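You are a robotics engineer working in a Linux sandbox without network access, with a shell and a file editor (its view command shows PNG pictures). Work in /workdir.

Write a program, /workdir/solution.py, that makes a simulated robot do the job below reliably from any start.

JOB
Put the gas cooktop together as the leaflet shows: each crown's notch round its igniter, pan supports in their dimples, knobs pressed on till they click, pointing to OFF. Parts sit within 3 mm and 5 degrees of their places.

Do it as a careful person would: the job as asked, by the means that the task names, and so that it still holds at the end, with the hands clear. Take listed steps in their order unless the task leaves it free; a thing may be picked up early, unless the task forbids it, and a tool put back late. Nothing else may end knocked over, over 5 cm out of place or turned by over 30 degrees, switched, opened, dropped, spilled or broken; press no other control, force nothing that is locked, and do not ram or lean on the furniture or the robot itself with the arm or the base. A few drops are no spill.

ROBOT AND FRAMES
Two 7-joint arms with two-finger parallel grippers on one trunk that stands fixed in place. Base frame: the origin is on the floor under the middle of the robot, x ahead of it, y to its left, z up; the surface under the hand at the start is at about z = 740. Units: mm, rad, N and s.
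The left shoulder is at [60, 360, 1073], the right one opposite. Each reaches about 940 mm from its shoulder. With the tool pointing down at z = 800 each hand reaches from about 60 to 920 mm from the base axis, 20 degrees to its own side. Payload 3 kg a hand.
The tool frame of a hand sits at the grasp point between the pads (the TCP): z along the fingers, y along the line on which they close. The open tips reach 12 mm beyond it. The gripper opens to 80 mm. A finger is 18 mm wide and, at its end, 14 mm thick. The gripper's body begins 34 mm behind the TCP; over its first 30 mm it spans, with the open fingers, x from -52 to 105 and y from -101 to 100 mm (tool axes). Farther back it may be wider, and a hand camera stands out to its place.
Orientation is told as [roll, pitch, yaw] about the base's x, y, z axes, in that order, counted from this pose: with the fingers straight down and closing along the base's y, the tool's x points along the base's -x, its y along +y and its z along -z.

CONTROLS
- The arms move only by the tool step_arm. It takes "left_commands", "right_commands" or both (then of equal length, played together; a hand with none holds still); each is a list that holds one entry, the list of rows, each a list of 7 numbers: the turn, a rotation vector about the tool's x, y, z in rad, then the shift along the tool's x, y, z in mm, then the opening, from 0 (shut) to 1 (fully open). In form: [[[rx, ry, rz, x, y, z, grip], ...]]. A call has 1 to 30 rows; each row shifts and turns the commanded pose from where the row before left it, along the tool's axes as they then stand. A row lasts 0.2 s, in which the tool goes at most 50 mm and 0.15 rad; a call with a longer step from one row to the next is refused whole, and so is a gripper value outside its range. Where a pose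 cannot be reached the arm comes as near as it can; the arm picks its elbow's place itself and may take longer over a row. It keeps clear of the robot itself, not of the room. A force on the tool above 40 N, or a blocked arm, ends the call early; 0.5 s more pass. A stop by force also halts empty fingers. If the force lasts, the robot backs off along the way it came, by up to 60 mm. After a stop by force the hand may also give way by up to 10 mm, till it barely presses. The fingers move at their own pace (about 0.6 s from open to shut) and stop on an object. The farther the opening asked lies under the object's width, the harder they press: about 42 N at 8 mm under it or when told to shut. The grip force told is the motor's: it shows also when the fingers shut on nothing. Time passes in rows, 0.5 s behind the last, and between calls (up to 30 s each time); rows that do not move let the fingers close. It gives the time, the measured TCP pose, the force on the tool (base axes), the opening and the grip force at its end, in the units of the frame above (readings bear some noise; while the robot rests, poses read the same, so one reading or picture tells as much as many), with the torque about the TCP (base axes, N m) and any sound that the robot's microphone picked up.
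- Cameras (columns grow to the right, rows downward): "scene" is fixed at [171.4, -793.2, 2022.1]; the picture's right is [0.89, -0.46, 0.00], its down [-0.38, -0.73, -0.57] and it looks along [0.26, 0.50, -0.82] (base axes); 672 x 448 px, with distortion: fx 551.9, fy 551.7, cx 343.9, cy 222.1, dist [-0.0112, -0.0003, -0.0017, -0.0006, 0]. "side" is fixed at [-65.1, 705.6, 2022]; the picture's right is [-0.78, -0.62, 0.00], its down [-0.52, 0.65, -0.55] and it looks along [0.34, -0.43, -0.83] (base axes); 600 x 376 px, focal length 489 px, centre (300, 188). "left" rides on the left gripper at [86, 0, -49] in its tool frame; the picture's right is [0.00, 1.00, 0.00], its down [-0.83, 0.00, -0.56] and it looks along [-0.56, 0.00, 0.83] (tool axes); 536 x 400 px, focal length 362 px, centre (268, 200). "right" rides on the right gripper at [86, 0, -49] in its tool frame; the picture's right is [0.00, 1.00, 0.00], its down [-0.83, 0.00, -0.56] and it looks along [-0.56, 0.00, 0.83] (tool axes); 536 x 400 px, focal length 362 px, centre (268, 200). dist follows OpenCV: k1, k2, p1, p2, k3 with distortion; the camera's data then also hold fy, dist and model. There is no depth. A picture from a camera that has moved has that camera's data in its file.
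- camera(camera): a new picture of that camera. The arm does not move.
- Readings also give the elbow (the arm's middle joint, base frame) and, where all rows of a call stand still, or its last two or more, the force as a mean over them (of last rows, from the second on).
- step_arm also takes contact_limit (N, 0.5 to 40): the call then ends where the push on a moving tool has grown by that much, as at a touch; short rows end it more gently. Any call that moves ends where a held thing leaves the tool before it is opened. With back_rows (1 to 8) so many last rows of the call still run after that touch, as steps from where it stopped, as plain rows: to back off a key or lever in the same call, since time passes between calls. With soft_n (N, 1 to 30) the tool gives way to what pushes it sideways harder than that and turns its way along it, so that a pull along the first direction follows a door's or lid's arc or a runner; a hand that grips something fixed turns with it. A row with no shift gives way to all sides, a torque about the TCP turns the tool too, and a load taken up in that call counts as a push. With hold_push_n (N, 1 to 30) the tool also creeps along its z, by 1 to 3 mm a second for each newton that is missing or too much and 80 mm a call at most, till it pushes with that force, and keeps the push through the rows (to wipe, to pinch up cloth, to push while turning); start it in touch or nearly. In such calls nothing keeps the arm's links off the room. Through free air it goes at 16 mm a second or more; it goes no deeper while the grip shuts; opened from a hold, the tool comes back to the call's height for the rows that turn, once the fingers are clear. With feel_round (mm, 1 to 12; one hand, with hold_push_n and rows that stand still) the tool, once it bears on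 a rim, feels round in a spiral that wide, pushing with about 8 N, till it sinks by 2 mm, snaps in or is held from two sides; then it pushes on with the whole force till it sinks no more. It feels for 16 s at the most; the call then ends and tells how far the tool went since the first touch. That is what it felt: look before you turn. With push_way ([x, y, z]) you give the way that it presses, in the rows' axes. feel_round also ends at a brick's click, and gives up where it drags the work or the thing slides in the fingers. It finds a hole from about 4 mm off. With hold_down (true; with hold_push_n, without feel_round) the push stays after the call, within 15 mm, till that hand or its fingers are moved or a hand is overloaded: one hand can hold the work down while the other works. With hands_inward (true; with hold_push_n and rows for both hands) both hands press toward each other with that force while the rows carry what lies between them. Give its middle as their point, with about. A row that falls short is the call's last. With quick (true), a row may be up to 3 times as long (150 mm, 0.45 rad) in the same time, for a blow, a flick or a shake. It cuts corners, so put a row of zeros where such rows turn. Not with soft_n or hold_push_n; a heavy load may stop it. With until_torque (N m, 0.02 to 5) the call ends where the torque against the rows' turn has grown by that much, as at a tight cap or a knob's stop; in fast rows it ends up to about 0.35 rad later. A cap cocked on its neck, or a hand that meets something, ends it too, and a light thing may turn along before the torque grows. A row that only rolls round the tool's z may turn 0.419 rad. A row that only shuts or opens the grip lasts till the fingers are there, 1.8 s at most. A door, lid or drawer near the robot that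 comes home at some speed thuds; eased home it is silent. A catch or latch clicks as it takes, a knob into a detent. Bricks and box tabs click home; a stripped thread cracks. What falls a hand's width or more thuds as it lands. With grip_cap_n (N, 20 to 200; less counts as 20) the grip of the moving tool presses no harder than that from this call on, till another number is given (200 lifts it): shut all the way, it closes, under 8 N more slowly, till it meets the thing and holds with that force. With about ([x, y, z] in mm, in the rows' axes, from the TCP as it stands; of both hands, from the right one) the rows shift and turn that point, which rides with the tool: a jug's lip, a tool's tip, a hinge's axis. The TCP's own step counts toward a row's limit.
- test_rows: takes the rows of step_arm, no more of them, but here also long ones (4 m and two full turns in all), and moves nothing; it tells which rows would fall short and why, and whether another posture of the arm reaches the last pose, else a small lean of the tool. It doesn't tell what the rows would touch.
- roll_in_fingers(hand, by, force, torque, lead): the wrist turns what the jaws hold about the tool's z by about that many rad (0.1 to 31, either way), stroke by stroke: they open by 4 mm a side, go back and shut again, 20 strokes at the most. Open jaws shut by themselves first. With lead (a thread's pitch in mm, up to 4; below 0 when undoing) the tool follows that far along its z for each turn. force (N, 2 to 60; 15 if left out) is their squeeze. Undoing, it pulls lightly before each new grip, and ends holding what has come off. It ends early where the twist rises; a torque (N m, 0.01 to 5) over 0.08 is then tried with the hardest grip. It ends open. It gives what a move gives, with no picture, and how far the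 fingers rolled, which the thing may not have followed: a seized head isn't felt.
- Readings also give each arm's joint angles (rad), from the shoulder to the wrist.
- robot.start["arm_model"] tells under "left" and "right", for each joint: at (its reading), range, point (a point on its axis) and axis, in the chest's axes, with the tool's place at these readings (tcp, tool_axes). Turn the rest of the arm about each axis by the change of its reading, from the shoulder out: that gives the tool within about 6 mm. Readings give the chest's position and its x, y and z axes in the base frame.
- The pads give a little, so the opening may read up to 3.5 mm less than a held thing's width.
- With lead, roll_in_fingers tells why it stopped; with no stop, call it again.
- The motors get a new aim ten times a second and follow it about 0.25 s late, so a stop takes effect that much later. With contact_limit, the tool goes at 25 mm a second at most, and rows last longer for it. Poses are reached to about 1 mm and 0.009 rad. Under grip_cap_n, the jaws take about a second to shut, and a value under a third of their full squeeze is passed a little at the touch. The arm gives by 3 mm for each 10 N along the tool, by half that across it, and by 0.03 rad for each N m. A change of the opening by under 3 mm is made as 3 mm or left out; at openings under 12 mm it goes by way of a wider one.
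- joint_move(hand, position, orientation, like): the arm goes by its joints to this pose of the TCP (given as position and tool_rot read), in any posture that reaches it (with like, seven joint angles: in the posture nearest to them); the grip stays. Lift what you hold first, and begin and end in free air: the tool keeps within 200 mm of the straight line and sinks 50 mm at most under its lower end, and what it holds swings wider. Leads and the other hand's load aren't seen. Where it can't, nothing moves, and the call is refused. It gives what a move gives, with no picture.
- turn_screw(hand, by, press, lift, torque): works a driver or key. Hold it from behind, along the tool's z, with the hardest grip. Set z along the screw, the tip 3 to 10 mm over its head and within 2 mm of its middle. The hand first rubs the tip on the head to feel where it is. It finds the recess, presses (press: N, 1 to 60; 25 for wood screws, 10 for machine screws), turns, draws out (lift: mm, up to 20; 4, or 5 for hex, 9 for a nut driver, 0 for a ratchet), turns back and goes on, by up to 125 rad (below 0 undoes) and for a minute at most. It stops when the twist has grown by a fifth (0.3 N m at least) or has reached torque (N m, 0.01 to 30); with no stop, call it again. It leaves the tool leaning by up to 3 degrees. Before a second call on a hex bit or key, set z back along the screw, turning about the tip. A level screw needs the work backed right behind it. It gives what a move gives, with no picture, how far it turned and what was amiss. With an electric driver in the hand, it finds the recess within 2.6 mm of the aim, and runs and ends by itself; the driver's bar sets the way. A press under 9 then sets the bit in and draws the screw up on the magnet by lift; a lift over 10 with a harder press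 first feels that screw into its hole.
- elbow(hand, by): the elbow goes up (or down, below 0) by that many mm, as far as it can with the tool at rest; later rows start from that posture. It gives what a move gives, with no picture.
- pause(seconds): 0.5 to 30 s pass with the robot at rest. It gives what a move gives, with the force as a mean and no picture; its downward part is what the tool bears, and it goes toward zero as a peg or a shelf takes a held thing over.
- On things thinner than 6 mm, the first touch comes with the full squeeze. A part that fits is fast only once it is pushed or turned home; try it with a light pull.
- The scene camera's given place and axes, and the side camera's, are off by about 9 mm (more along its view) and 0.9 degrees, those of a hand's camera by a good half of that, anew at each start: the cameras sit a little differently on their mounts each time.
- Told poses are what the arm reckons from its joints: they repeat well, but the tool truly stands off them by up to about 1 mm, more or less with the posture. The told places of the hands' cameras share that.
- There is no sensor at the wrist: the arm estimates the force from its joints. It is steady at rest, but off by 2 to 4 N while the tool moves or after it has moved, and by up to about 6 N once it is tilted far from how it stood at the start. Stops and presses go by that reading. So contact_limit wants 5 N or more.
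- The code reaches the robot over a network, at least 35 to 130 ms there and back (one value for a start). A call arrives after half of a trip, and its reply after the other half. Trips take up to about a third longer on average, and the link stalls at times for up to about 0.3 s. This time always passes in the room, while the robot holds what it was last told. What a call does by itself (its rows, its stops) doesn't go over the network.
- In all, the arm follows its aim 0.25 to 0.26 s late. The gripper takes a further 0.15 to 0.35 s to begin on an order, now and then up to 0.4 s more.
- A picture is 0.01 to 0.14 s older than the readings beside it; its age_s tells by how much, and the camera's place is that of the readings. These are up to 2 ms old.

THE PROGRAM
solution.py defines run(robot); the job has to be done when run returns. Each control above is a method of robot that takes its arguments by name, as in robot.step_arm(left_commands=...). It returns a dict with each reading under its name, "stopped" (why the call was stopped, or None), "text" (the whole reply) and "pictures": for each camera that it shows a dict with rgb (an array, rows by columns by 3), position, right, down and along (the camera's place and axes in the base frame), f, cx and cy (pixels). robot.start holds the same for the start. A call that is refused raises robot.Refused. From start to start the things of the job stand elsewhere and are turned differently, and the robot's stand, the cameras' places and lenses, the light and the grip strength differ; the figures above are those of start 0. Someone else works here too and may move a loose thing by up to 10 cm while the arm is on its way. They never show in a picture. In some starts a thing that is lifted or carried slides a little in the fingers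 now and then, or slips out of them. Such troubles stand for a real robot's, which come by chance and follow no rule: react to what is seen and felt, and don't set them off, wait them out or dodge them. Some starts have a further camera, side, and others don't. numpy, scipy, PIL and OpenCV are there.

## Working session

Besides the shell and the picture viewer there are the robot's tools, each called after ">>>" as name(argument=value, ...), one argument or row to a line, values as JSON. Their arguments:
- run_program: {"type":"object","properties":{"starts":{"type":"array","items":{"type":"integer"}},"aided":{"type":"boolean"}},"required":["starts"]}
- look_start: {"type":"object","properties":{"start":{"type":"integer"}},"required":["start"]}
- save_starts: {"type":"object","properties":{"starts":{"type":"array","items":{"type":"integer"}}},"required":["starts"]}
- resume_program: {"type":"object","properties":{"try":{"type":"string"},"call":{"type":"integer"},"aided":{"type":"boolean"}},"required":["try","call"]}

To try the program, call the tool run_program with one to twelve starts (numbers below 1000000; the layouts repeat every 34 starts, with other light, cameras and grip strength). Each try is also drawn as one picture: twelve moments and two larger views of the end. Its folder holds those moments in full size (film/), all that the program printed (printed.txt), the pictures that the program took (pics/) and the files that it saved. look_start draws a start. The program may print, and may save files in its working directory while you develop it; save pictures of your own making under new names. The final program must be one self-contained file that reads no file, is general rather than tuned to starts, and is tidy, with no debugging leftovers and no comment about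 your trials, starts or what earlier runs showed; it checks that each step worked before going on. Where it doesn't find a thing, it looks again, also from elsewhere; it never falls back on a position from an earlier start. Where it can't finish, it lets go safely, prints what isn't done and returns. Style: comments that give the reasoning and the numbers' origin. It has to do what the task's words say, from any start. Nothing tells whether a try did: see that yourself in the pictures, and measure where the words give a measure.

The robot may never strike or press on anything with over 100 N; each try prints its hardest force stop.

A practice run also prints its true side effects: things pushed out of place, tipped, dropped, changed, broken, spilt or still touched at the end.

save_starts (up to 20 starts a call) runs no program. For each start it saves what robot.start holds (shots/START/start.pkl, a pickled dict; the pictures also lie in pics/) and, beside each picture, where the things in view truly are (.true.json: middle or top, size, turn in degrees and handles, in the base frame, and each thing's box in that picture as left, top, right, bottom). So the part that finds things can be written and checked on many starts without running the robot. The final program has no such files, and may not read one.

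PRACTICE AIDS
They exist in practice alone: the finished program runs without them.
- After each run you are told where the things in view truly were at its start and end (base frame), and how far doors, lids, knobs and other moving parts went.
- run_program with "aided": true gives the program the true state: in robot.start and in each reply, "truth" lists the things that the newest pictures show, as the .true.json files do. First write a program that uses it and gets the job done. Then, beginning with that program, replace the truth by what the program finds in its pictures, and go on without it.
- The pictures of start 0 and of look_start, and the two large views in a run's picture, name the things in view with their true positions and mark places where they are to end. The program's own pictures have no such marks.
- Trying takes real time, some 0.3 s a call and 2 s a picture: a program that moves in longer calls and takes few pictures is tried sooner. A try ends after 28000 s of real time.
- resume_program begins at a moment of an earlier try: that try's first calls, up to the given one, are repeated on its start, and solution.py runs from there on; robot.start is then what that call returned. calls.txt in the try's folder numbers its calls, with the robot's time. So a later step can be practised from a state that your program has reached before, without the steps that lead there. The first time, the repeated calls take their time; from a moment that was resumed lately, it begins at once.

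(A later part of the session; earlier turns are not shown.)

>>> run_program(
  starts=[34,35,36,37,38,39,40,41,42,43,44,45],
  aided=true,
)

```text
start 34: the program ran to its end; ended at 11 s after 13 calls; force stops 0; side effects: none; picture: runs/009_start34/film.png
truly, at the start (base frame, mm): large burner crown middle [682.0, 377.0, 751.0], turned -13.0 degrees; large burner cap middle [721.0, 531.0, 746.0], turned -128.0 degrees; pan support middle [441.0, 423.0, 762.0], turned 33.0 degrees; spindle seal middle [779.0, -446.0, 744.0], turned -48.0 degrees; small burner crown middle [629.0, -277.0, 751.0], turned -55.0 degrees; small burner cap middle [772.0, -344.0, 746.0], turned 82.0 degrees; pan support middle [393.0, -358.0, 762.0], turned 177.0 degrees; spindle seal middle [472.0, -496.0, 744.0], turned -109.0 degrees; cooktop knob middle [938.0, -387.0, 753.0], turned 33.0 degrees; cooktop knob middle [611.0, -393.0, 753.0], turned -161.0 degrees
truly, at the end (base frame, mm): large burner crown middle [682.0, 377.0, 751.0], turned -13.0 degrees; large burner cap middle [721.0, 531.0, 746.0], turned -128.0 degrees; pan support middle [441.0, 423.0, 762.0], turned 33.0 degrees; spindle seal middle [779.0, -446.0, 744.0], turned -48.0 degrees; small burner crown middle [629.0, -277.0, 751.0], turned -55.0 degrees; small burner cap middle [772.0, -344.0, 746.0], turned 82.0 degrees; pan support middle [393.0, -358.0, 762.0], turned 177.0 degrees; spindle seal middle [472.0, -496.0, 744.0], turned -109.0 degrees; cooktop knob middle [938.0, -387.0, 753.0], turned 33.0 degrees; cooktop knob middle [611.0, -393.0, 753.0], turned -161.0 degrees

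start 35: the program ran to its end; ended at 11 s after 13 calls; force stops 0; side effects: none; picture: runs/009_start35/film.png
truly, at the start (base frame, mm): large burner crown middle [647.0, 366.0, 751.0], turned 107.0 degrees; large burner cap middle [712.0, 493.0, 746.0], turned 80.0 degrees; pan support middle [490.0, 450.0, 762.0], turned -88.0 degrees; spindle seal middle [667.0, -519.0, 744.0], turned 164.0 degrees; small burner crown middle [707.0, -287.0, 751.0], turned -140.0 degrees; small burner cap middle [792.0, -351.0, 746.0], turned 173.0 degrees; pan support middle [442.0, -349.0, 762.0], turned 178.0 degrees; spindle seal middle [573.0, -300.0, 744.0], turned 50.0 degrees; cooktop knob middle [865.0, -341.0, 753.0], turned -7.0 degrees; cooktop knob middle [673.0, -375.0, 753.0], turned 4.0 degrees
truly, at the end (base frame, mm): large burner crown middle [647.0, 366.0, 751.0], turned 107.0 degrees; large burner cap middle [712.0, 493.0, 746.0], turned 80.0 degrees; pan support middle [490.0, 450.0, 762.0], turned -88.0 degrees; spindle seal middle [667.0, -519.0, 744.0], turned 164.0 degrees; small burner crown middle [707.0, -287.0, 751.0], turned -140.0 degrees; small burner cap middle [792.0, -351.0, 746.0], turned 173.0 degrees; pan support middle [442.0, -349.0, 762.0], turned 178.0 degrees; spindle seal middle [573.0, -300.0, 744.0], turned 50.0 degrees; cooktop knob middle [865.0, -341.0, 753.0], turned -7.0 degrees; cooktop knob middle [673.0, -375.0, 753.0], turned 4.0 degrees

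start 36: the program ran to its end; ended at 12 s after 13 calls; force stops 0; side effects: none; picture: runs/009_start36/film.png
truly, at the start (base frame, mm): large burner crown middle [496.0, 793.0, 751.0], turned 113.0 degrees; large burner cap middle [511.0, 641.0, 746.0], turned 73.0 degrees; pan support middle [313.0, 809.0, 762.0], turned -171.0 degrees; spindle seal middle [834.0, 124.0, 744.0], turned 76.0 degrees; small burner crown middle [607.0, 46.0, 751.0], turned 96.0 degrees; small burner cap middle [468.0, -17.0, 746.0], turned -121.0 degrees; pan support middle [309.0, -57.0, 762.0], turned -171.0 degrees; spindle seal middle [471.0, -236.0, 744.0], turned -160.0 degrees; cooktop knob middle [699.0, -189.0, 753.0], turned -86.0 degrees; cooktop knob middle [761.0, 48.0, 753.0], turned 79.0 degrees; leaflet middle [693.0, 321.0, 873.0], turned -93.0 degrees
truly, at the end (base frame, mm): large burner crown middle [496.0, 793.0, 751.0], turned 113.0 degrees; large burner cap middle [511.0, 641.0, 746.0], turned 73.0 degrees; pan support middle [313.0, 809.0, 762.0], turned -171.0 degrees; spindle seal middle [834.0, 124.0, 744.0], turned 76.0 degrees; small burner crown middle [607.0, 46.0, 751.0], turned 96.0 degrees; small burner cap middle [468.0, -17.0, 746.0], turned -121.0 degrees; pan support middle [309.0, -57.0, 762.0], turned -171.0 degrees; spindle seal middle [471.0, -236.0, 744.0], turned -160.0 degrees; cooktop knob middle [699.0, -189.0, 753.0], turned -86.0 degrees; cooktop knob middle [761.0, 48.0, 753.0], turned 79.0 degrees

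start 37: the program ran to its end; ended at 11 s after 13 calls; force stops 0; side effects: none; picture: runs/009_start37/film.png
truly, at the start (base frame, mm): large burner crown middle [680.0, 287.0, 751.0], turned -90.0 degrees; large burner cap middle [818.0, 358.0, 746.0], turned 156.0 degrees; pan support middle [505.0, 385.0, 762.0], turned -149.0 degrees; spindle seal middle [845.0, -456.0, 744.0], turned 129.0 degrees; small burner crown middle [768.0, -471.0, 751.0], turned -84.0 degrees; small burner cap middle [665.0, -383.0, 746.0], turned -39.0 degrees; pan support middle [489.0, -582.0, 762.0], turned 22.0 degrees; spindle seal middle [749.0, -608.0, 744.0], turned -82.0 degrees; cooktop knob middle [812.0, -550.0, 753.0], turned -11.0 degrees; cooktop knob middle [384.0, -392.0, 753.0], turned 16.0 degrees
truly, at the end (base frame, mm): large burner crown middle [680.0, 287.0, 751.0], turned -90.0 degrees; large burner cap middle [818.0, 358.0, 746.0], turned 156.0 degrees; pan support middle [505.0, 385.0, 762.0], turned -149.0 degrees; spindle seal middle [845.0, -456.0, 744.0], turned 129.0 degrees; small burner crown middle [768.0, -471.0, 751.0], turned -84.0 degrees; small burner cap middle [665.0, -383.0, 746.0], turned -39.0 degrees; pan support middle [489.0, -582.0, 762.0], turned 22.0 degrees; spindle seal middle [749.0, -608.0, 744.0], turned -82.0 degrees; cooktop knob middle [812.0, -550.0, 753.0], turned -11.0 degrees; cooktop knob middle [384.0, -392.0, 753.0], turned 16.0 degrees

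start 38: the program ran to its end; ended at 11 s after 13 calls; force stops 0; side effects: none; picture: runs/009_start38/film.png
truly, at the start (base frame, mm): large burner crown middle [527.0, 338.0, 751.0], turned 171.0 degrees; large burner cap middle [576.0, 489.0, 746.0], turned 166.0 degrees; pan support middle [320.0, 410.0, 762.0], turned -101.0 degrees; spindle seal middle [608.0, -275.0, 744.0], turned -95.0 degrees; small burner crown middle [860.0, -353.0, 751.0], turned -155.0 degrees; small burner cap middle [248.0, -282.0, 746.0], turned -46.0 degrees; pan support middle [340.0, -476.0, 762.0], turned 55.0 degrees; spindle seal middle [459.0, -310.0, 744.0], turned 180.0 degrees; cooktop knob middle [719.0, -204.0, 753.0], turned -16.0 degrees; cooktop knob middle [660.0, -341.0, 753.0], turned -14.0 degrees; leaflet middle [745.0, 67.0, 873.0], turned -97.0 degrees; burner carton middle [905.0, 470.0, 790.0], turned -81.0 degrees
truly, at the end (base frame, mm): large burner crown middle [527.0, 338.0, 751.0], turned 171.0 degrees; large burner cap middle [576.0, 489.0, 746.0], turned 166.0 degrees; pan support middle [320.0, 410.0, 762.0], turned -101.0 degrees; spindle seal middle [608.0, -275.0, 744.0], turned -95.0 degrees; small burner crown middle [860.0, -353.0, 751.0], turned -155.0 degrees; small burner cap middle [248.0, -282.0, 746.0], turned -46.0 degrees; pan support middle [340.0, -476.0, 762.0], turned 55.0 degrees; spindle seal middle [459.0, -310.0, 744.0], turned 180.0 degrees; cooktop knob middle [719.0, -204.0, 753.0], turned -16.0 degrees; cooktop knob middle [660.0, -341.0, 753.0], turned -14.0 degrees

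start 39: the program ran to its end; ended at 11 s after 13 calls; force stops 0; side effects: none; picture: runs/009_start39/film.png
truly, at the start (base frame, mm): large burner crown middle [732.0, 391.0, 751.0], turned -45.0 degrees; large burner cap middle [628.0, 488.0, 746.0], turned -94.0 degrees; pan support middle [429.0, 471.0, 762.0], turned 62.0 degrees; spindle seal middle [700.0, -46.0, 744.0], turned 139.0 degrees; small burner crown middle [748.0, -366.0, 751.0], turned -27.0 degrees; small burner cap middle [642.0, -287.0, 746.0], turned 124.0 degrees; pan support middle [440.0, -428.0, 762.0], turned 14.0 degrees; spindle seal middle [649.0, -413.0, 744.0], turned -170.0 degrees; cooktop knob middle [935.0, -345.0, 753.0], turned 57.0 degrees; cooktop knob middle [844.0, -225.0, 753.0], turned 57.0 degrees; leaflet middle [855.0, 43.0, 873.0], turned -96.0 degrees
truly, at the end (base frame, mm): large burner crown middle [732.0, 391.0, 751.0], turned -45.0 degrees; large burner cap middle [628.0, 488.0, 746.0], turned -94.0 degrees; pan support middle [429.0, 471.0, 762.0], turned 62.0 degrees; spindle seal middle [700.0, -46.0, 744.0], turned 139.0 degrees; small burner crown middle [748.0, -366.0, 751.0], turned -27.0 degrees; small burner cap middle [642.0, -287.0, 746.0], turned 124.0 degrees; pan support middle [440.0, -428.0, 762.0], turned 14.0 degrees; spindle seal middle [649.0, -413.0, 744.0], turned -170.0 degrees; cooktop knob middle [935.0, -345.0, 753.0], turned 57.0 degrees; cooktop knob middle [844.0, -225.0, 753.0], turned 57.0 degrees

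start 40: the program ran to its end; ended at 11 s after 13 calls; force stops 0; side effects: none; picture: runs/009_start40/film.png
truly, at the start (base frame, mm): large burner crown middle [639.0, 460.0, 751.0], turned 117.0 degrees; large burner cap middle [770.0, 478.0, 746.0], turned 163.0 degrees; pan support middle [439.0, 510.0, 762.0], turned 146.0 degrees; spindle seal middle [893.0, -348.0, 744.0], turned -11.0 degrees; small burner crown middle [554.0, -447.0, 751.0], turned -5.0 degrees; small burner cap middle [733.0, -462.0, 746.0], turned 11.0 degrees; pan support middle [436.0, -250.0, 762.0], turned 175.0 degrees; spindle seal middle [650.0, -185.0, 744.0], turned -97.0 degrees; cooktop knob middle [886.0, -137.0, 753.0], turned -126.0 degrees; cooktop knob middle [634.0, -327.0, 753.0], turned -30.0 degrees; leaflet middle [856.0, 148.0, 873.0], turned -108.0 degrees
truly, at the end (base frame, mm): large burner crown middle [639.0, 460.0, 751.0], turned 117.0 degrees; large burner cap middle [770.0, 478.0, 746.0], turned 163.0 degrees; pan support middle [439.0, 510.0, 762.0], turned 146.0 degrees; spindle seal middle [893.0, -348.0, 744.0], turned -11.0 degrees; small burner crown middle [554.0, -447.0, 751.0], turned -5.0 degrees; small burner cap middle [733.0, -462.0, 746.0], turned 11.0 degrees; pan support middle [436.0, -250.0, 762.0], turned 175.0 degrees; spindle seal middle [650.0, -185.0, 744.0], turned -97.0 degrees; cooktop knob middle [886.0, -137.0, 753.0], turned -126.0 degrees; cooktop knob middle [634.0, -327.0, 753.0], turned -30.0 degrees

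start 41: the program ran to its end; ended at 11 s after 13 calls; force stops 0; side effects: none; picture: runs/009_start41/film.png
truly, at the start (base frame, mm): large burner crown middle [604.0, 331.0, 751.0], turned 71.0 degrees; large burner cap middle [736.0, 361.0, 746.0], turned 79.0 degrees; pan support middle [405.0, 486.0, 762.0], turned 12.0 degrees; spindle seal middle [892.0, -246.0, 744.0], turned 136.0 degrees; small burner crown middle [592.0, -286.0, 751.0], turned 11.0 degrees; small burner cap middle [564.0, -438.0, 746.0], turned -41.0 degrees; pan support middle [396.0, -352.0, 762.0], turned -88.0 degrees; spindle seal middle [797.0, -248.0, 744.0], turned 56.0 degrees; cooktop knob middle [742.0, -524.0, 753.0], turned -145.0 degrees; cooktop knob middle [818.0, -407.0, 753.0], turned -1.0 degrees; leaflet middle [838.0, 56.0, 873.0], turned -78.0 degrees
truly, at the end (base frame, mm): large burner crown middle [604.0, 331.0, 751.0], turned 71.0 degrees; large burner cap middle [736.0, 361.0, 746.0], turned 79.0 degrees; pan support middle [405.0, 486.0, 762.0], turned 12.0 degrees; spindle seal middle [892.0, -246.0, 744.0], turned 136.0 degrees; small burner crown middle [592.0, -286.0, 751.0], turned 11.0 degrees; small burner cap middle [564.0, -438.0, 746.0], turned -41.0 degrees; pan support middle [396.0, -352.0, 762.0], turned -88.0 degrees; spindle seal middle [797.0, -248.0, 744.0], turned 56.0 degrees; cooktop knob middle [742.0, -524.0, 753.0], turned -145.0 degrees; cooktop knob middle [818.0, -407.0, 753.0], turned -1.0 degrees

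start 42: the program ran to its end; ended at 11 s after 13 calls; force stops 0; side effects: none; picture: runs/009_start42/film.png
truly, at the start (base frame, mm): large burner crown middle [597.0, 364.0, 751.0], turned -147.0 degrees; large burner cap middle [718.0, 378.0, 746.0], turned 23.0 degrees; pan support middle [424.0, 462.0, 762.0], turned 99.0 degrees; spindle seal middle [885.0, -235.0, 744.0], turned -65.0 degrees; small burner crown middle [626.0, -356.0, 751.0], turned -144.0 degrees; small burner cap middle [487.0, -538.0, 746.0], turned 106.0 degrees; pan support middle [429.0, -367.0, 762.0], turned -170.0 degrees; spindle seal middle [720.0, -273.0, 744.0], turned 149.0 degrees; cooktop knob middle [753.0, -497.0, 753.0], turned 121.0 degrees; cooktop knob middle [812.0, -253.0, 753.0], turned -125.0 degrees; leaflet middle [829.0, 72.0, 873.0], turned -105.0 degrees
truly, at the end (base frame, mm): large burner crown middle [597.0, 364.0, 751.0], turned -147.0 degrees; large burner cap middle [718.0, 378.0, 746.0], turned 23.0 degrees; pan support middle [424.0, 462.0, 762.0], turned 99.0 degrees; spindle seal middle [885.0, -235.0, 744.0], turned -65.0 degrees; small burner crown middle [626.0, -356.0, 751.0], turned -144.0 degrees; small burner cap middle [487.0, -538.0, 746.0], turned 106.0 degrees; pan support middle [429.0, -367.0, 762.0], turned -170.0 degrees; spindle seal middle [720.0, -273.0, 744.0], turned 149.0 degrees; cooktop knob middle [753.0, -497.0, 753.0], turned 121.0 degrees; cooktop knob middle [812.0, -253.0, 753.0], turned -125.0 degrees

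start 43: the program ran to its end; ended at 11 s after 13 calls; force stops 0; side effects: none; picture: runs/009_start43/film.png
truly, at the start (base frame, mm): large burner crown middle [725.0, 306.0, 751.0], turned -108.0 degrees; large burner cap middle [708.0, 419.0, 746.0], turned 106.0 degrees; pan support middle [485.0, 425.0, 762.0], turned -152.0 degrees; spindle seal middle [818.0, -270.0, 744.0], turned -162.0 degrees; small burner crown middle [854.0, -365.0, 751.0], turned -90.0 degrees; small burner cap middle [875.0, -490.0, 746.0], turned 6.0 degrees; pan support middle [510.0, -424.0, 762.0], turned -96.0 degrees; spindle seal middle [619.0, -589.0, 744.0], turned 144.0 degrees; cooktop knob middle [732.0, -441.0, 753.0], turned 180.0 degrees; cooktop knob middle [685.0, -353.0, 753.0], turned 159.0 degrees; leaflet middle [874.0, 4.0, 873.0], turned -102.0 degrees
truly, at the end (base frame, mm): large burner crown middle [725.0, 306.0, 751.0], turned -108.0 degrees; large burner cap middle [708.0, 419.0, 746.0], turned 106.0 degrees; pan support middle [485.0, 425.0, 762.0], turned -152.0 degrees; spindle seal middle [818.0, -270.0, 744.0], turned -162.0 degrees; small burner crown middle [854.0, -365.0, 751.0], turned -90.0 degrees; small burner cap middle [875.0, -490.0, 746.0], turned 6.0 degrees; pan support middle [510.0, -424.0, 762.0], turned -96.0 degrees; spindle seal middle [619.0, -589.0, 744.0], turned 144.0 degrees; cooktop knob middle [732.0, -441.0, 753.0], turned 180.0 degrees; cooktop knob middle [685.0, -353.0, 753.0], turned 159.0 degrees

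start 44: the program ran to its end; ended at 11 s after 13 calls; force stops 0; side effects: none; picture: runs/009_start44/film.png
truly, at the start (base frame, mm): large burner crown middle [662.0, 314.0, 751.0], turned 174.0 degrees; large burner cap middle [680.0, 493.0, 746.0], turned 66.0 degrees; pan support middle [421.0, 536.0, 762.0], turned 169.0 degrees; spindle seal middle [651.0, -27.0, 744.0], turned -108.0 degrees; small burner crown middle [540.0, -265.0, 751.0], turned 108.0 degrees; small burner cap middle [666.0, -244.0, 746.0], turned 45.0 degrees; pan support middle [377.0, -392.0, 762.0], turned 96.0 degrees; spindle seal middle [547.0, -333.0, 744.0], turned 176.0 degrees; cooktop knob middle [516.0, -493.0, 753.0], turned 20.0 degrees; cooktop knob middle [762.0, -268.0, 753.0], turned 28.0 degrees; leaflet middle [801.0, 33.0, 873.0], turned -96.0 degrees
truly, at the end (base frame, mm): large burner crown middle [662.0, 314.0, 751.0], turned 174.0 degrees; large burner cap middle [680.0, 493.0, 746.0], turned 66.0 degrees; pan support middle [421.0, 536.0, 762.0], turned 169.0 degrees; spindle seal middle [651.0, -27.0, 744.0], turned -108.0 degrees; small burner crown middle [540.0, -265.0, 751.0], turned 108.0 degrees; small burner cap middle [666.0, -244.0, 746.0], turned 45.0 degrees; pan support middle [377.0, -392.0, 762.0], turned 96.0 degrees; spindle seal middle [547.0, -333.0, 744.0], turned 176.0 degrees; cooktop knob middle [516.0, -493.0, 753.0], turned 20.0 degrees; cooktop knob middle [762.0, -268.0, 753.0], turned 28.0 degrees

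start 45: the program ran to its end; ended at 11 s after 13 calls; force stops 0; side effects: none; picture: runs/009_start45/film.png
truly, at the start (base frame, mm): large burner crown middle [821.0, 325.0, 751.0], turned -160.0 degrees; large burner cap middle [661.0, 498.0, 746.0], turned 173.0 degrees; pan support middle [443.0, 468.0, 762.0], turned 88.0 degrees; spindle seal middle [688.0, -475.0, 744.0], turned 9.0 degrees; small burner crown middle [466.0, -270.0, 751.0], turned 26.0 degrees; small burner cap middle [808.0, -247.0, 746.0], turned -92.0 degrees; pan support middle [419.0, -429.0, 762.0], turned -100.0 degrees; spindle seal middle [612.0, -333.0, 744.0], turned -102.0 degrees; cooktop knob middle [605.0, -479.0, 753.0], turned 97.0 degrees; cooktop knob middle [903.0, -290.0, 753.0], turned 144.0 degrees; leaflet middle [784.0, 39.0, 873.0], turned -93.0 degrees
truly, at the end (base frame, mm): large burner crown middle [821.0, 325.0, 751.0], turned -160.0 degrees; large burner cap middle [661.0, 498.0, 746.0], turned 173.0 degrees; pan support middle [443.0, 468.0, 762.0], turned 88.0 degrees; spindle seal middle [688.0, -475.0, 744.0], turned 9.0 degrees; small burner crown middle [466.0, -270.0, 751.0], turned 26.0 degrees; small burner cap middle [808.0, -247.0, 746.0], turned -92.0 degrees; pan support middle [419.0, -429.0, 762.0], turned -100.0 degrees; spindle seal middle [612.0, -333.0, 744.0], turned -102.0 degrees; cooktop knob middle [605.0, -479.0, 753.0], turned 97.0 degrees; cooktop knob middle [903.0, -290.0, 753.0], turned 144.0 degrees
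```

>>> run_program(
  starts=[46,47,48,49,50,51,52,53,54,55,56],
  aided=true,
)

```text
start 46: the program ran to its end; ended at 11 s after 13 calls; force stops 0; side effects: none; picture: runs/010_start46/film.png
truly, at the start (base frame, mm): large burner crown middle [759.0, 323.0, 751.0], turned 1.0 degrees; large burner cap middle [637.0, 377.0, 746.0], turned -31.0 degrees; pan support middle [467.0, 337.0, 762.0], turned -98.0 degrees; spindle seal middle [900.0, -362.0, 744.0], turned -110.0 degrees; small burner crown middle [684.0, -342.0, 751.0], turned -131.0 degrees; small burner cap middle [564.0, -579.0, 746.0], turned -162.0 degrees; pan support middle [488.0, -433.0, 762.0], turned 176.0 degrees; spindle seal middle [787.0, -482.0, 744.0], turned 103.0 degrees; cooktop knob middle [668.0, -542.0, 753.0], turned 38.0 degrees; cooktop knob middle [775.0, -418.0, 753.0], turned -15.0 degrees
truly, at the end (base frame, mm): large burner crown middle [759.0, 323.0, 751.0], turned 1.0 degrees; large burner cap middle [637.0, 377.0, 746.0], turned -31.0 degrees; pan support middle [467.0, 337.0, 762.0], turned -98.0 degrees; spindle seal middle [900.0, -362.0, 744.0], turned -110.0 degrees; small burner crown middle [684.0, -342.0, 751.0], turned -131.0 degrees; small burner cap middle [564.0, -579.0, 746.0], turned -162.0 degrees; pan support middle [488.0, -433.0, 762.0], turned 176.0 degrees; spindle seal middle [787.0, -482.0, 744.0], turned 103.0 degrees; cooktop knob middle [668.0, -542.0, 753.0], turned 38.0 degrees; cooktop knob middle [775.0, -418.0, 753.0], turned -15.0 degrees

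start 47: the program ran to its end; ended at 12 s after 13 calls; force stops 0; side effects: none; picture: runs/010_start47/film.png
truly, at the start (base frame, mm): large burner crown middle [367.0, 451.0, 751.0], turned 44.0 degrees; large burner cap middle [586.0, 582.0, 746.0], turned -12.0 degrees; pan support middle [428.0, 617.0, 762.0], turned -89.0 degrees; spindle seal middle [716.0, -258.0, 744.0], turned 16.0 degrees; small burner crown middle [686.0, -417.0, 751.0], turned -126.0 degrees; small burner cap middle [546.0, -361.0, 746.0], turned 14.0 degrees; pan support middle [301.0, -273.0, 762.0], turned -113.0 degrees; spindle seal middle [531.0, -250.0, 744.0], turned 64.0 degrees; cooktop knob middle [596.0, -142.0, 753.0], turned 164.0 degrees; cooktop knob middle [496.0, -192.0, 753.0], turned -72.0 degrees; leaflet middle [721.0, 141.0, 873.0], turned -97.0 degrees
truly, at the end (base frame, mm): large burner crown middle [367.0, 451.0, 751.0], turned 44.0 degrees; large burner cap middle [586.0, 582.0, 746.0], turned -12.0 degrees; pan support middle [428.0, 617.0, 762.0], turned -89.0 degrees; spindle seal middle [716.0, -258.0, 744.0], turned 16.0 degrees; small burner crown middle [686.0, -417.0, 751.0], turned -126.0 degrees; small burner cap middle [546.0, -361.0, 746.0], turned 14.0 degrees; pan support middle [301.0, -273.0, 762.0], turned -113.0 degrees; spindle seal middle [531.0, -250.0, 744.0], turned 64.0 degrees; cooktop knob middle [596.0, -142.0, 753.0], turned 164.0 degrees; cooktop knob middle [496.0, -192.0, 753.0], turned -72.0 degrees

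start 48: the program ran to its end; ended at 11 s after 13 calls; force stops 0; side effects: none; picture: runs/010_start48/film.png
truly, at the start (base frame, mm): large burner crown middle [732.0, 377.0, 751.0], turned 48.0 degrees; large burner cap middle [732.0, 622.0, 746.0], turned -176.0 degrees; pan support middle [525.0, 443.0, 762.0], turned -81.0 degrees; spindle seal middle [768.0, -368.0, 744.0], turned -44.0 degrees; small burner crown middle [659.0, -232.0, 751.0], turned -172.0 degrees; small burner cap middle [749.0, -437.0, 746.0], turned -10.0 degrees; pan support middle [467.0, -326.0, 762.0], turned -90.0 degrees; spindle seal middle [723.0, -280.0, 744.0], turned 169.0 degrees; cooktop knob middle [884.0, -235.0, 753.0], turned 162.0 degrees; cooktop knob middle [649.0, -382.0, 753.0], turned -161.0 degrees; leaflet middle [860.0, 25.0, 873.0], turned -92.0 degrees
truly, at the end (base frame, mm): large burner crown middle [732.0, 377.0, 751.0], turned 48.0 degrees; large burner cap middle [732.0, 622.0, 746.0], turned -176.0 degrees; pan support middle [525.0, 443.0, 762.0], turned -81.0 degrees; spindle seal middle [768.0, -368.0, 744.0], turned -44.0 degrees; small burner crown middle [659.0, -232.0, 751.0], turned -172.0 degrees; small burner cap middle [749.0, -437.0, 746.0], turned -10.0 degrees; pan support middle [467.0, -326.0, 762.0], turned -90.0 degrees; spindle seal middle [723.0, -280.0, 744.0], turned 169.0 degrees; cooktop knob middle [884.0, -235.0, 753.0], turned 162.0 degrees; cooktop knob middle [649.0, -382.0, 753.0], turned -161.0 degrees

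start 49: the program ran to its end; ended at 11 s after 13 calls; force stops 0; side effects: none; picture: runs/010_start49/film.png
truly, at the start (base frame, mm): large burner crown middle [647.0, 508.0, 751.0], turned 85.0 degrees; large burner cap middle [498.0, 569.0, 746.0], turned -113.0 degrees; pan support middle [312.0, 560.0, 762.0], turned -174.0 degrees; spindle seal middle [781.0, -119.0, 744.0], turned 35.0 degrees; small burner crown middle [602.0, -456.0, 751.0], turned -159.0 degrees; small burner cap middle [464.0, -406.0, 746.0], turned 93.0 degrees; pan support middle [311.0, -259.0, 762.0], turned -102.0 degrees; spindle seal middle [550.0, -224.0, 744.0], turned 121.0 degrees; cooktop knob middle [525.0, -319.0, 753.0], turned 120.0 degrees; cooktop knob middle [640.0, -113.0, 753.0], turned 7.0 degrees; leaflet middle [768.0, 176.0, 873.0], turned -77.0 degrees
truly, at the end (base frame, mm): large burner crown middle [647.0, 508.0, 751.0], turned 85.0 degrees; large burner cap middle [498.0, 569.0, 746.0], turned -113.0 degrees; pan support middle [312.0, 560.0, 762.0], turned -174.0 degrees; spindle seal middle [781.0, -119.0, 744.0], turned 35.0 degrees; small burner crown middle [602.0, -456.0, 751.0], turned -159.0 degrees; small burner cap middle [464.0, -406.0, 746.0], turned 93.0 degrees; pan support middle [311.0, -259.0, 762.0], turned -102.0 degrees; spindle seal middle [550.0, -224.0, 744.0], turned 121.0 degrees; cooktop knob middle [525.0, -319.0, 753.0], turned 120.0 degrees; cooktop knob middle [640.0, -113.0, 753.0], turned 7.0 degrees

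start 50: the program ran to its end; ended at 11 s after 13 calls; force stops 0; side effects: none; picture: runs/010_start50/film.png
truly, at the start (base frame, mm): large burner crown middle [636.0, 282.0, 751.0], turned 25.0 degrees; large burner cap middle [743.0, 238.0, 746.0], turned -98.0 degrees; pan support middle [423.0, 279.0, 762.0], turned 180.0 degrees; spindle seal middle [856.0, -476.0, 744.0], turned -158.0 degrees; small burner crown middle [645.0, -396.0, 751.0], turned -34.0 degrees; small burner cap middle [624.0, -521.0, 746.0], turned 123.0 degrees; pan support middle [445.0, -536.0, 762.0], turned 106.0 degrees; spindle seal middle [721.0, -597.0, 744.0], turned 20.0 degrees; cooktop knob middle [845.0, -561.0, 753.0], turned -54.0 degrees; cooktop knob middle [359.0, -378.0, 753.0], turned -130.0 degrees
truly, at the end (base frame, mm): large burner crown middle [636.0, 282.0, 751.0], turned 25.0 degrees; large burner cap middle [743.0, 238.0, 746.0], turned -98.0 degrees; pan support middle [423.0, 279.0, 762.0], turned 180.0 degrees; spindle seal middle [856.0, -476.0, 744.0], turned -158.0 degrees; small burner crown middle [645.0, -396.0, 751.0], turned -34.0 degrees; small burner cap middle [624.0, -521.0, 746.0], turned 123.0 degrees; pan support middle [445.0, -536.0, 762.0], turned 106.0 degrees; spindle seal middle [721.0, -597.0, 744.0], turned 20.0 degrees; cooktop knob middle [845.0, -561.0, 753.0], turned -54.0 degrees; cooktop knob middle [359.0, -378.0, 753.0], turned -130.0 degrees

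start 51: the program ran to its end; ended at 11 s after 13 calls; force stops 0; side effects: none; picture: runs/010_start51/film.png
truly, at the start (base frame, mm): large burner crown middle [595.0, 483.0, 751.0], turned 88.0 degrees; large burner cap middle [484.0, 503.0, 746.0], turned -145.0 degrees; pan support middle [311.0, 516.0, 762.0], turned -98.0 degrees; spindle seal middle [525.0, -257.0, 744.0], turned -139.0 degrees; small burner crown middle [336.0, -174.0, 751.0], turned 89.0 degrees; small burner cap middle [615.0, -421.0, 746.0], turned -48.0 degrees; pan support middle [337.0, -359.0, 762.0], turned 37.0 degrees; spindle seal middle [631.0, -266.0, 744.0], turned 17.0 degrees; cooktop knob middle [882.0, -225.0, 753.0], turned 9.0 degrees; cooktop knob middle [647.0, -345.0, 753.0], turned 90.0 degrees; leaflet middle [769.0, 133.0, 873.0], turned -108.0 degrees
truly, at the end (base frame, mm): large burner crown middle [595.0, 483.0, 751.0], turned 88.0 degrees; large burner cap middle [484.0, 503.0, 746.0], turned -145.0 degrees; pan support middle [311.0, 516.0, 762.0], turned -98.0 degrees; spindle seal middle [525.0, -257.0, 744.0], turned -139.0 degrees; small burner crown middle [336.0, -174.0, 751.0], turned 89.0 degrees; small burner cap middle [615.0, -421.0, 746.0], turned -48.0 degrees; pan support middle [337.0, -359.0, 762.0], turned 37.0 degrees; spindle seal middle [631.0, -266.0, 744.0], turned 17.0 degrees; cooktop knob middle [882.0, -225.0, 753.0], turned 9.0 degrees; cooktop knob middle [647.0, -345.0, 753.0], turned 90.0 degrees

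start 52: the program ran to its end; ended at 11 s after 13 calls; force stops 0; side effects: none; picture: runs/010_start52/film.png
truly, at the start (base frame, mm): large burner crown middle [751.0, 282.0, 751.0], turned -47.0 degrees; large burner cap middle [634.0, 426.0, 746.0], turned 103.0 degrees; pan support middle [410.0, 408.0, 762.0], turned -166.0 degrees; spindle seal middle [613.0, -353.0, 744.0], turned 79.0 degrees; small burner crown middle [614.0, -475.0, 751.0], turned -45.0 degrees; small burner cap middle [797.0, -331.0, 746.0], turned 160.0 degrees; pan support middle [406.0, -476.0, 762.0], turned 177.0 degrees; spindle seal middle [579.0, -553.0, 744.0], turned 165.0 degrees; cooktop knob middle [755.0, -432.0, 753.0], turned 162.0 degrees; cooktop knob middle [877.0, -422.0, 753.0], turned -170.0 degrees; leaflet middle [854.0, -34.0, 873.0], turned -94.0 degrees
truly, at the end (base frame, mm): large burner crown middle [751.0, 282.0, 751.0], turned -47.0 degrees; large burner cap middle [634.0, 426.0, 746.0], turned 103.0 degrees; pan support middle [410.0, 408.0, 762.0], turned -166.0 degrees; spindle seal middle [613.0, -353.0, 744.0], turned 79.0 degrees; small burner crown middle [614.0, -475.0, 751.0], turned -45.0 degrees; small burner cap middle [797.0, -331.0, 746.0], turned 160.0 degrees; pan support middle [406.0, -476.0, 762.0], turned 177.0 degrees; spindle seal middle [579.0, -553.0, 744.0], turned 165.0 degrees; cooktop knob middle [755.0, -432.0, 753.0], turned 162.0 degrees; cooktop knob middle [877.0, -422.0, 753.0], turned -170.0 degrees

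start 53: the program ran to its end; ended at 11 s after 13 calls; force stops 0; side effects: none; picture: runs/010_start53/film.png
truly, at the start (base frame, mm): large burner crown middle [569.0, 240.0, 751.0], turned 117.0 degrees; large burner cap middle [755.0, 304.0, 746.0], turned -100.0 degrees; pan support middle [470.0, 425.0, 762.0], turned 178.0 degrees; spindle seal middle [767.0, -297.0, 744.0], turned -25.0 degrees; small burner crown middle [822.0, -546.0, 751.0], turned -123.0 degrees; small burner cap middle [704.0, -470.0, 746.0], turned -110.0 degrees; pan support middle [399.0, -457.0, 762.0], turned 90.0 degrees; spindle seal middle [610.0, -637.0, 744.0], turned -56.0 degrees; cooktop knob middle [570.0, -505.0, 753.0], turned -150.0 degrees; cooktop knob middle [861.0, -325.0, 753.0], turned 145.0 degrees
truly, at the end (base frame, mm): large burner crown middle [569.0, 240.0, 751.0], turned 117.0 degrees; large burner cap middle [755.0, 304.0, 746.0], turned -100.0 degrees; pan support middle [470.0, 425.0, 762.0], turned 178.0 degrees; spindle seal middle [767.0, -297.0, 744.0], turned -25.0 degrees; small burner crown middle [822.0, -546.0, 751.0], turned -123.0 degrees; small burner cap middle [704.0, -470.0, 746.0], turned -110.0 degrees; pan support middle [399.0, -457.0, 762.0], turned 90.0 degrees; spindle seal middle [610.0, -637.0, 744.0], turned -56.0 degrees; cooktop knob middle [570.0, -505.0, 753.0], turned -150.0 degrees; cooktop knob middle [861.0, -325.0, 753.0], turned 145.0 degrees

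start 54: the program ran to its end; ended at 13 s after 13 calls; force stops 0; side effects: none; picture: runs/010_start54/film.png
truly, at the start (base frame, mm): large burner crown middle [513.0, 654.0, 751.0], turned 13.0 degrees; large burner cap middle [652.0, 642.0, 746.0], turned -169.0 degrees; pan support middle [321.0, 740.0, 762.0], turned 33.0 degrees; spindle seal middle [586.0, -73.0, 744.0], turned 179.0 degrees; small burner crown middle [768.0, 27.0, 751.0], turned 41.0 degrees; small burner cap middle [662.0, 26.0, 746.0], turned -117.0 degrees; pan support middle [362.0, -103.0, 762.0], turned 164.0 degrees; spindle seal middle [748.0, -79.0, 744.0], turned 111.0 degrees; cooktop knob middle [546.0, -256.0, 753.0], turned 98.0 degrees; cooktop knob middle [687.0, -81.0, 753.0], turned -80.0 degrees; leaflet middle [773.0, 309.0, 873.0], turned -87.0 degrees
truly, at the end (base frame, mm): large burner crown middle [513.0, 654.0, 751.0], turned 13.0 degrees; large burner cap middle [652.0, 642.0, 746.0], turned -169.0 degrees; pan support middle [321.0, 740.0, 762.0], turned 33.0 degrees; spindle seal middle [586.0, -73.0, 744.0], turned 179.0 degrees; small burner crown middle [768.0, 27.0, 751.0], turned 41.0 degrees; small burner cap middle [662.0, 26.0, 746.0], turned -117.0 degrees; pan support middle [362.0, -103.0, 762.0], turned 164.0 degrees; spindle seal middle [748.0, -79.0, 744.0], turned 111.0 degrees; cooktop knob middle [546.0, -256.0, 753.0], turned 98.0 degrees; cooktop knob middle [687.0, -81.0, 753.0], turned -80.0 degrees

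start 55: the program ran to its end; ended at 12 s after 13 calls; force stops 0; side effects: none; picture: runs/010_start55/film.png
truly, at the start (base frame, mm): large burner crown middle [588.0, 450.0, 751.0], turned -77.0 degrees; large burner cap middle [722.0, 496.0, 746.0], turned -108.0 degrees; pan support middle [379.0, 485.0, 762.0], turned -13.0 degrees; spindle seal middle [886.0, -200.0, 744.0], turned -47.0 degrees; small burner crown middle [597.0, -397.0, 751.0], turned 91.0 degrees; small burner cap middle [648.0, -311.0, 746.0], turned -133.0 degrees; pan support middle [416.0, -355.0, 762.0], turned 94.0 degrees; spindle seal middle [736.0, -368.0, 744.0], turned -9.0 degrees; cooktop knob middle [649.0, -135.0, 753.0], turned -51.0 degrees; cooktop knob middle [810.0, -247.0, 753.0], turned 145.0 degrees; leaflet middle [824.0, 99.0, 873.0], turned -92.0 degrees
truly, at the end (base frame, mm): large burner crown middle [588.0, 450.0, 751.0], turned -77.0 degrees; large burner cap middle [722.0, 496.0, 746.0], turned -108.0 degrees; pan support middle [379.0, 485.0, 762.0], turned -13.0 degrees; spindle seal middle [886.0, -200.0, 744.0], turned -47.0 degrees; small burner crown middle [597.0, -397.0, 751.0], turned 91.0 degrees; small burner cap middle [648.0, -311.0, 746.0], turned -133.0 degrees; pan support middle [416.0, -355.0, 762.0], turned 94.0 degrees; spindle seal middle [736.0, -368.0, 744.0], turned -9.0 degrees; cooktop knob middle [649.0, -135.0, 753.0], turned -51.0 degrees; cooktop knob middle [810.0, -247.0, 753.0], turned 145.0 degrees

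start 56: the program ran to its end; ended at 11 s after 13 calls; force stops 0; side effects: none; picture: runs/010_start56/film.png
truly, at the start (base frame, mm): large burner crown middle [596.0, 229.0, 751.0], turned -130.0 degrees; large burner cap middle [721.0, 308.0, 746.0], turned 153.0 degrees; pan support middle [420.0, 302.0, 762.0], turned -96.0 degrees; spindle seal middle [823.0, -382.0, 744.0], turned -177.0 degrees; small burner crown middle [707.0, -302.0, 751.0], turned -171.0 degrees; small burner cap middle [806.0, -505.0, 746.0], turned -176.0 degrees; pan support middle [433.0, -442.0, 762.0], turned -92.0 degrees; spindle seal middle [905.0, -408.0, 744.0], turned -153.0 degrees; cooktop knob middle [752.0, -368.0, 753.0], turned 97.0 degrees; cooktop knob middle [616.0, -543.0, 753.0], turned -133.0 degrees
truly, at the end (base frame, mm): large burner crown middle [596.0, 229.0, 751.0], turned -130.0 degrees; large burner cap middle [721.0, 308.0, 746.0], turned 153.0 degrees; pan support middle [420.0, 302.0, 762.0], turned -96.0 degrees; spindle seal middle [823.0, -382.0, 744.0], turned -177.0 degrees; small burner crown middle [707.0, -302.0, 751.0], turned -171.0 degrees; small burner cap middle [806.0, -505.0, 746.0], turned -176.0 degrees; pan support middle [433.0, -442.0, 762.0], turned -92.0 degrees; spindle seal middle [905.0, -408.0, 744.0], turned -153.0 degrees; cooktop knob middle [752.0, -368.0, 753.0], turned 97.0 degrees; cooktop knob middle [616.0, -543.0, 753.0], turned -133.0 degrees
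```

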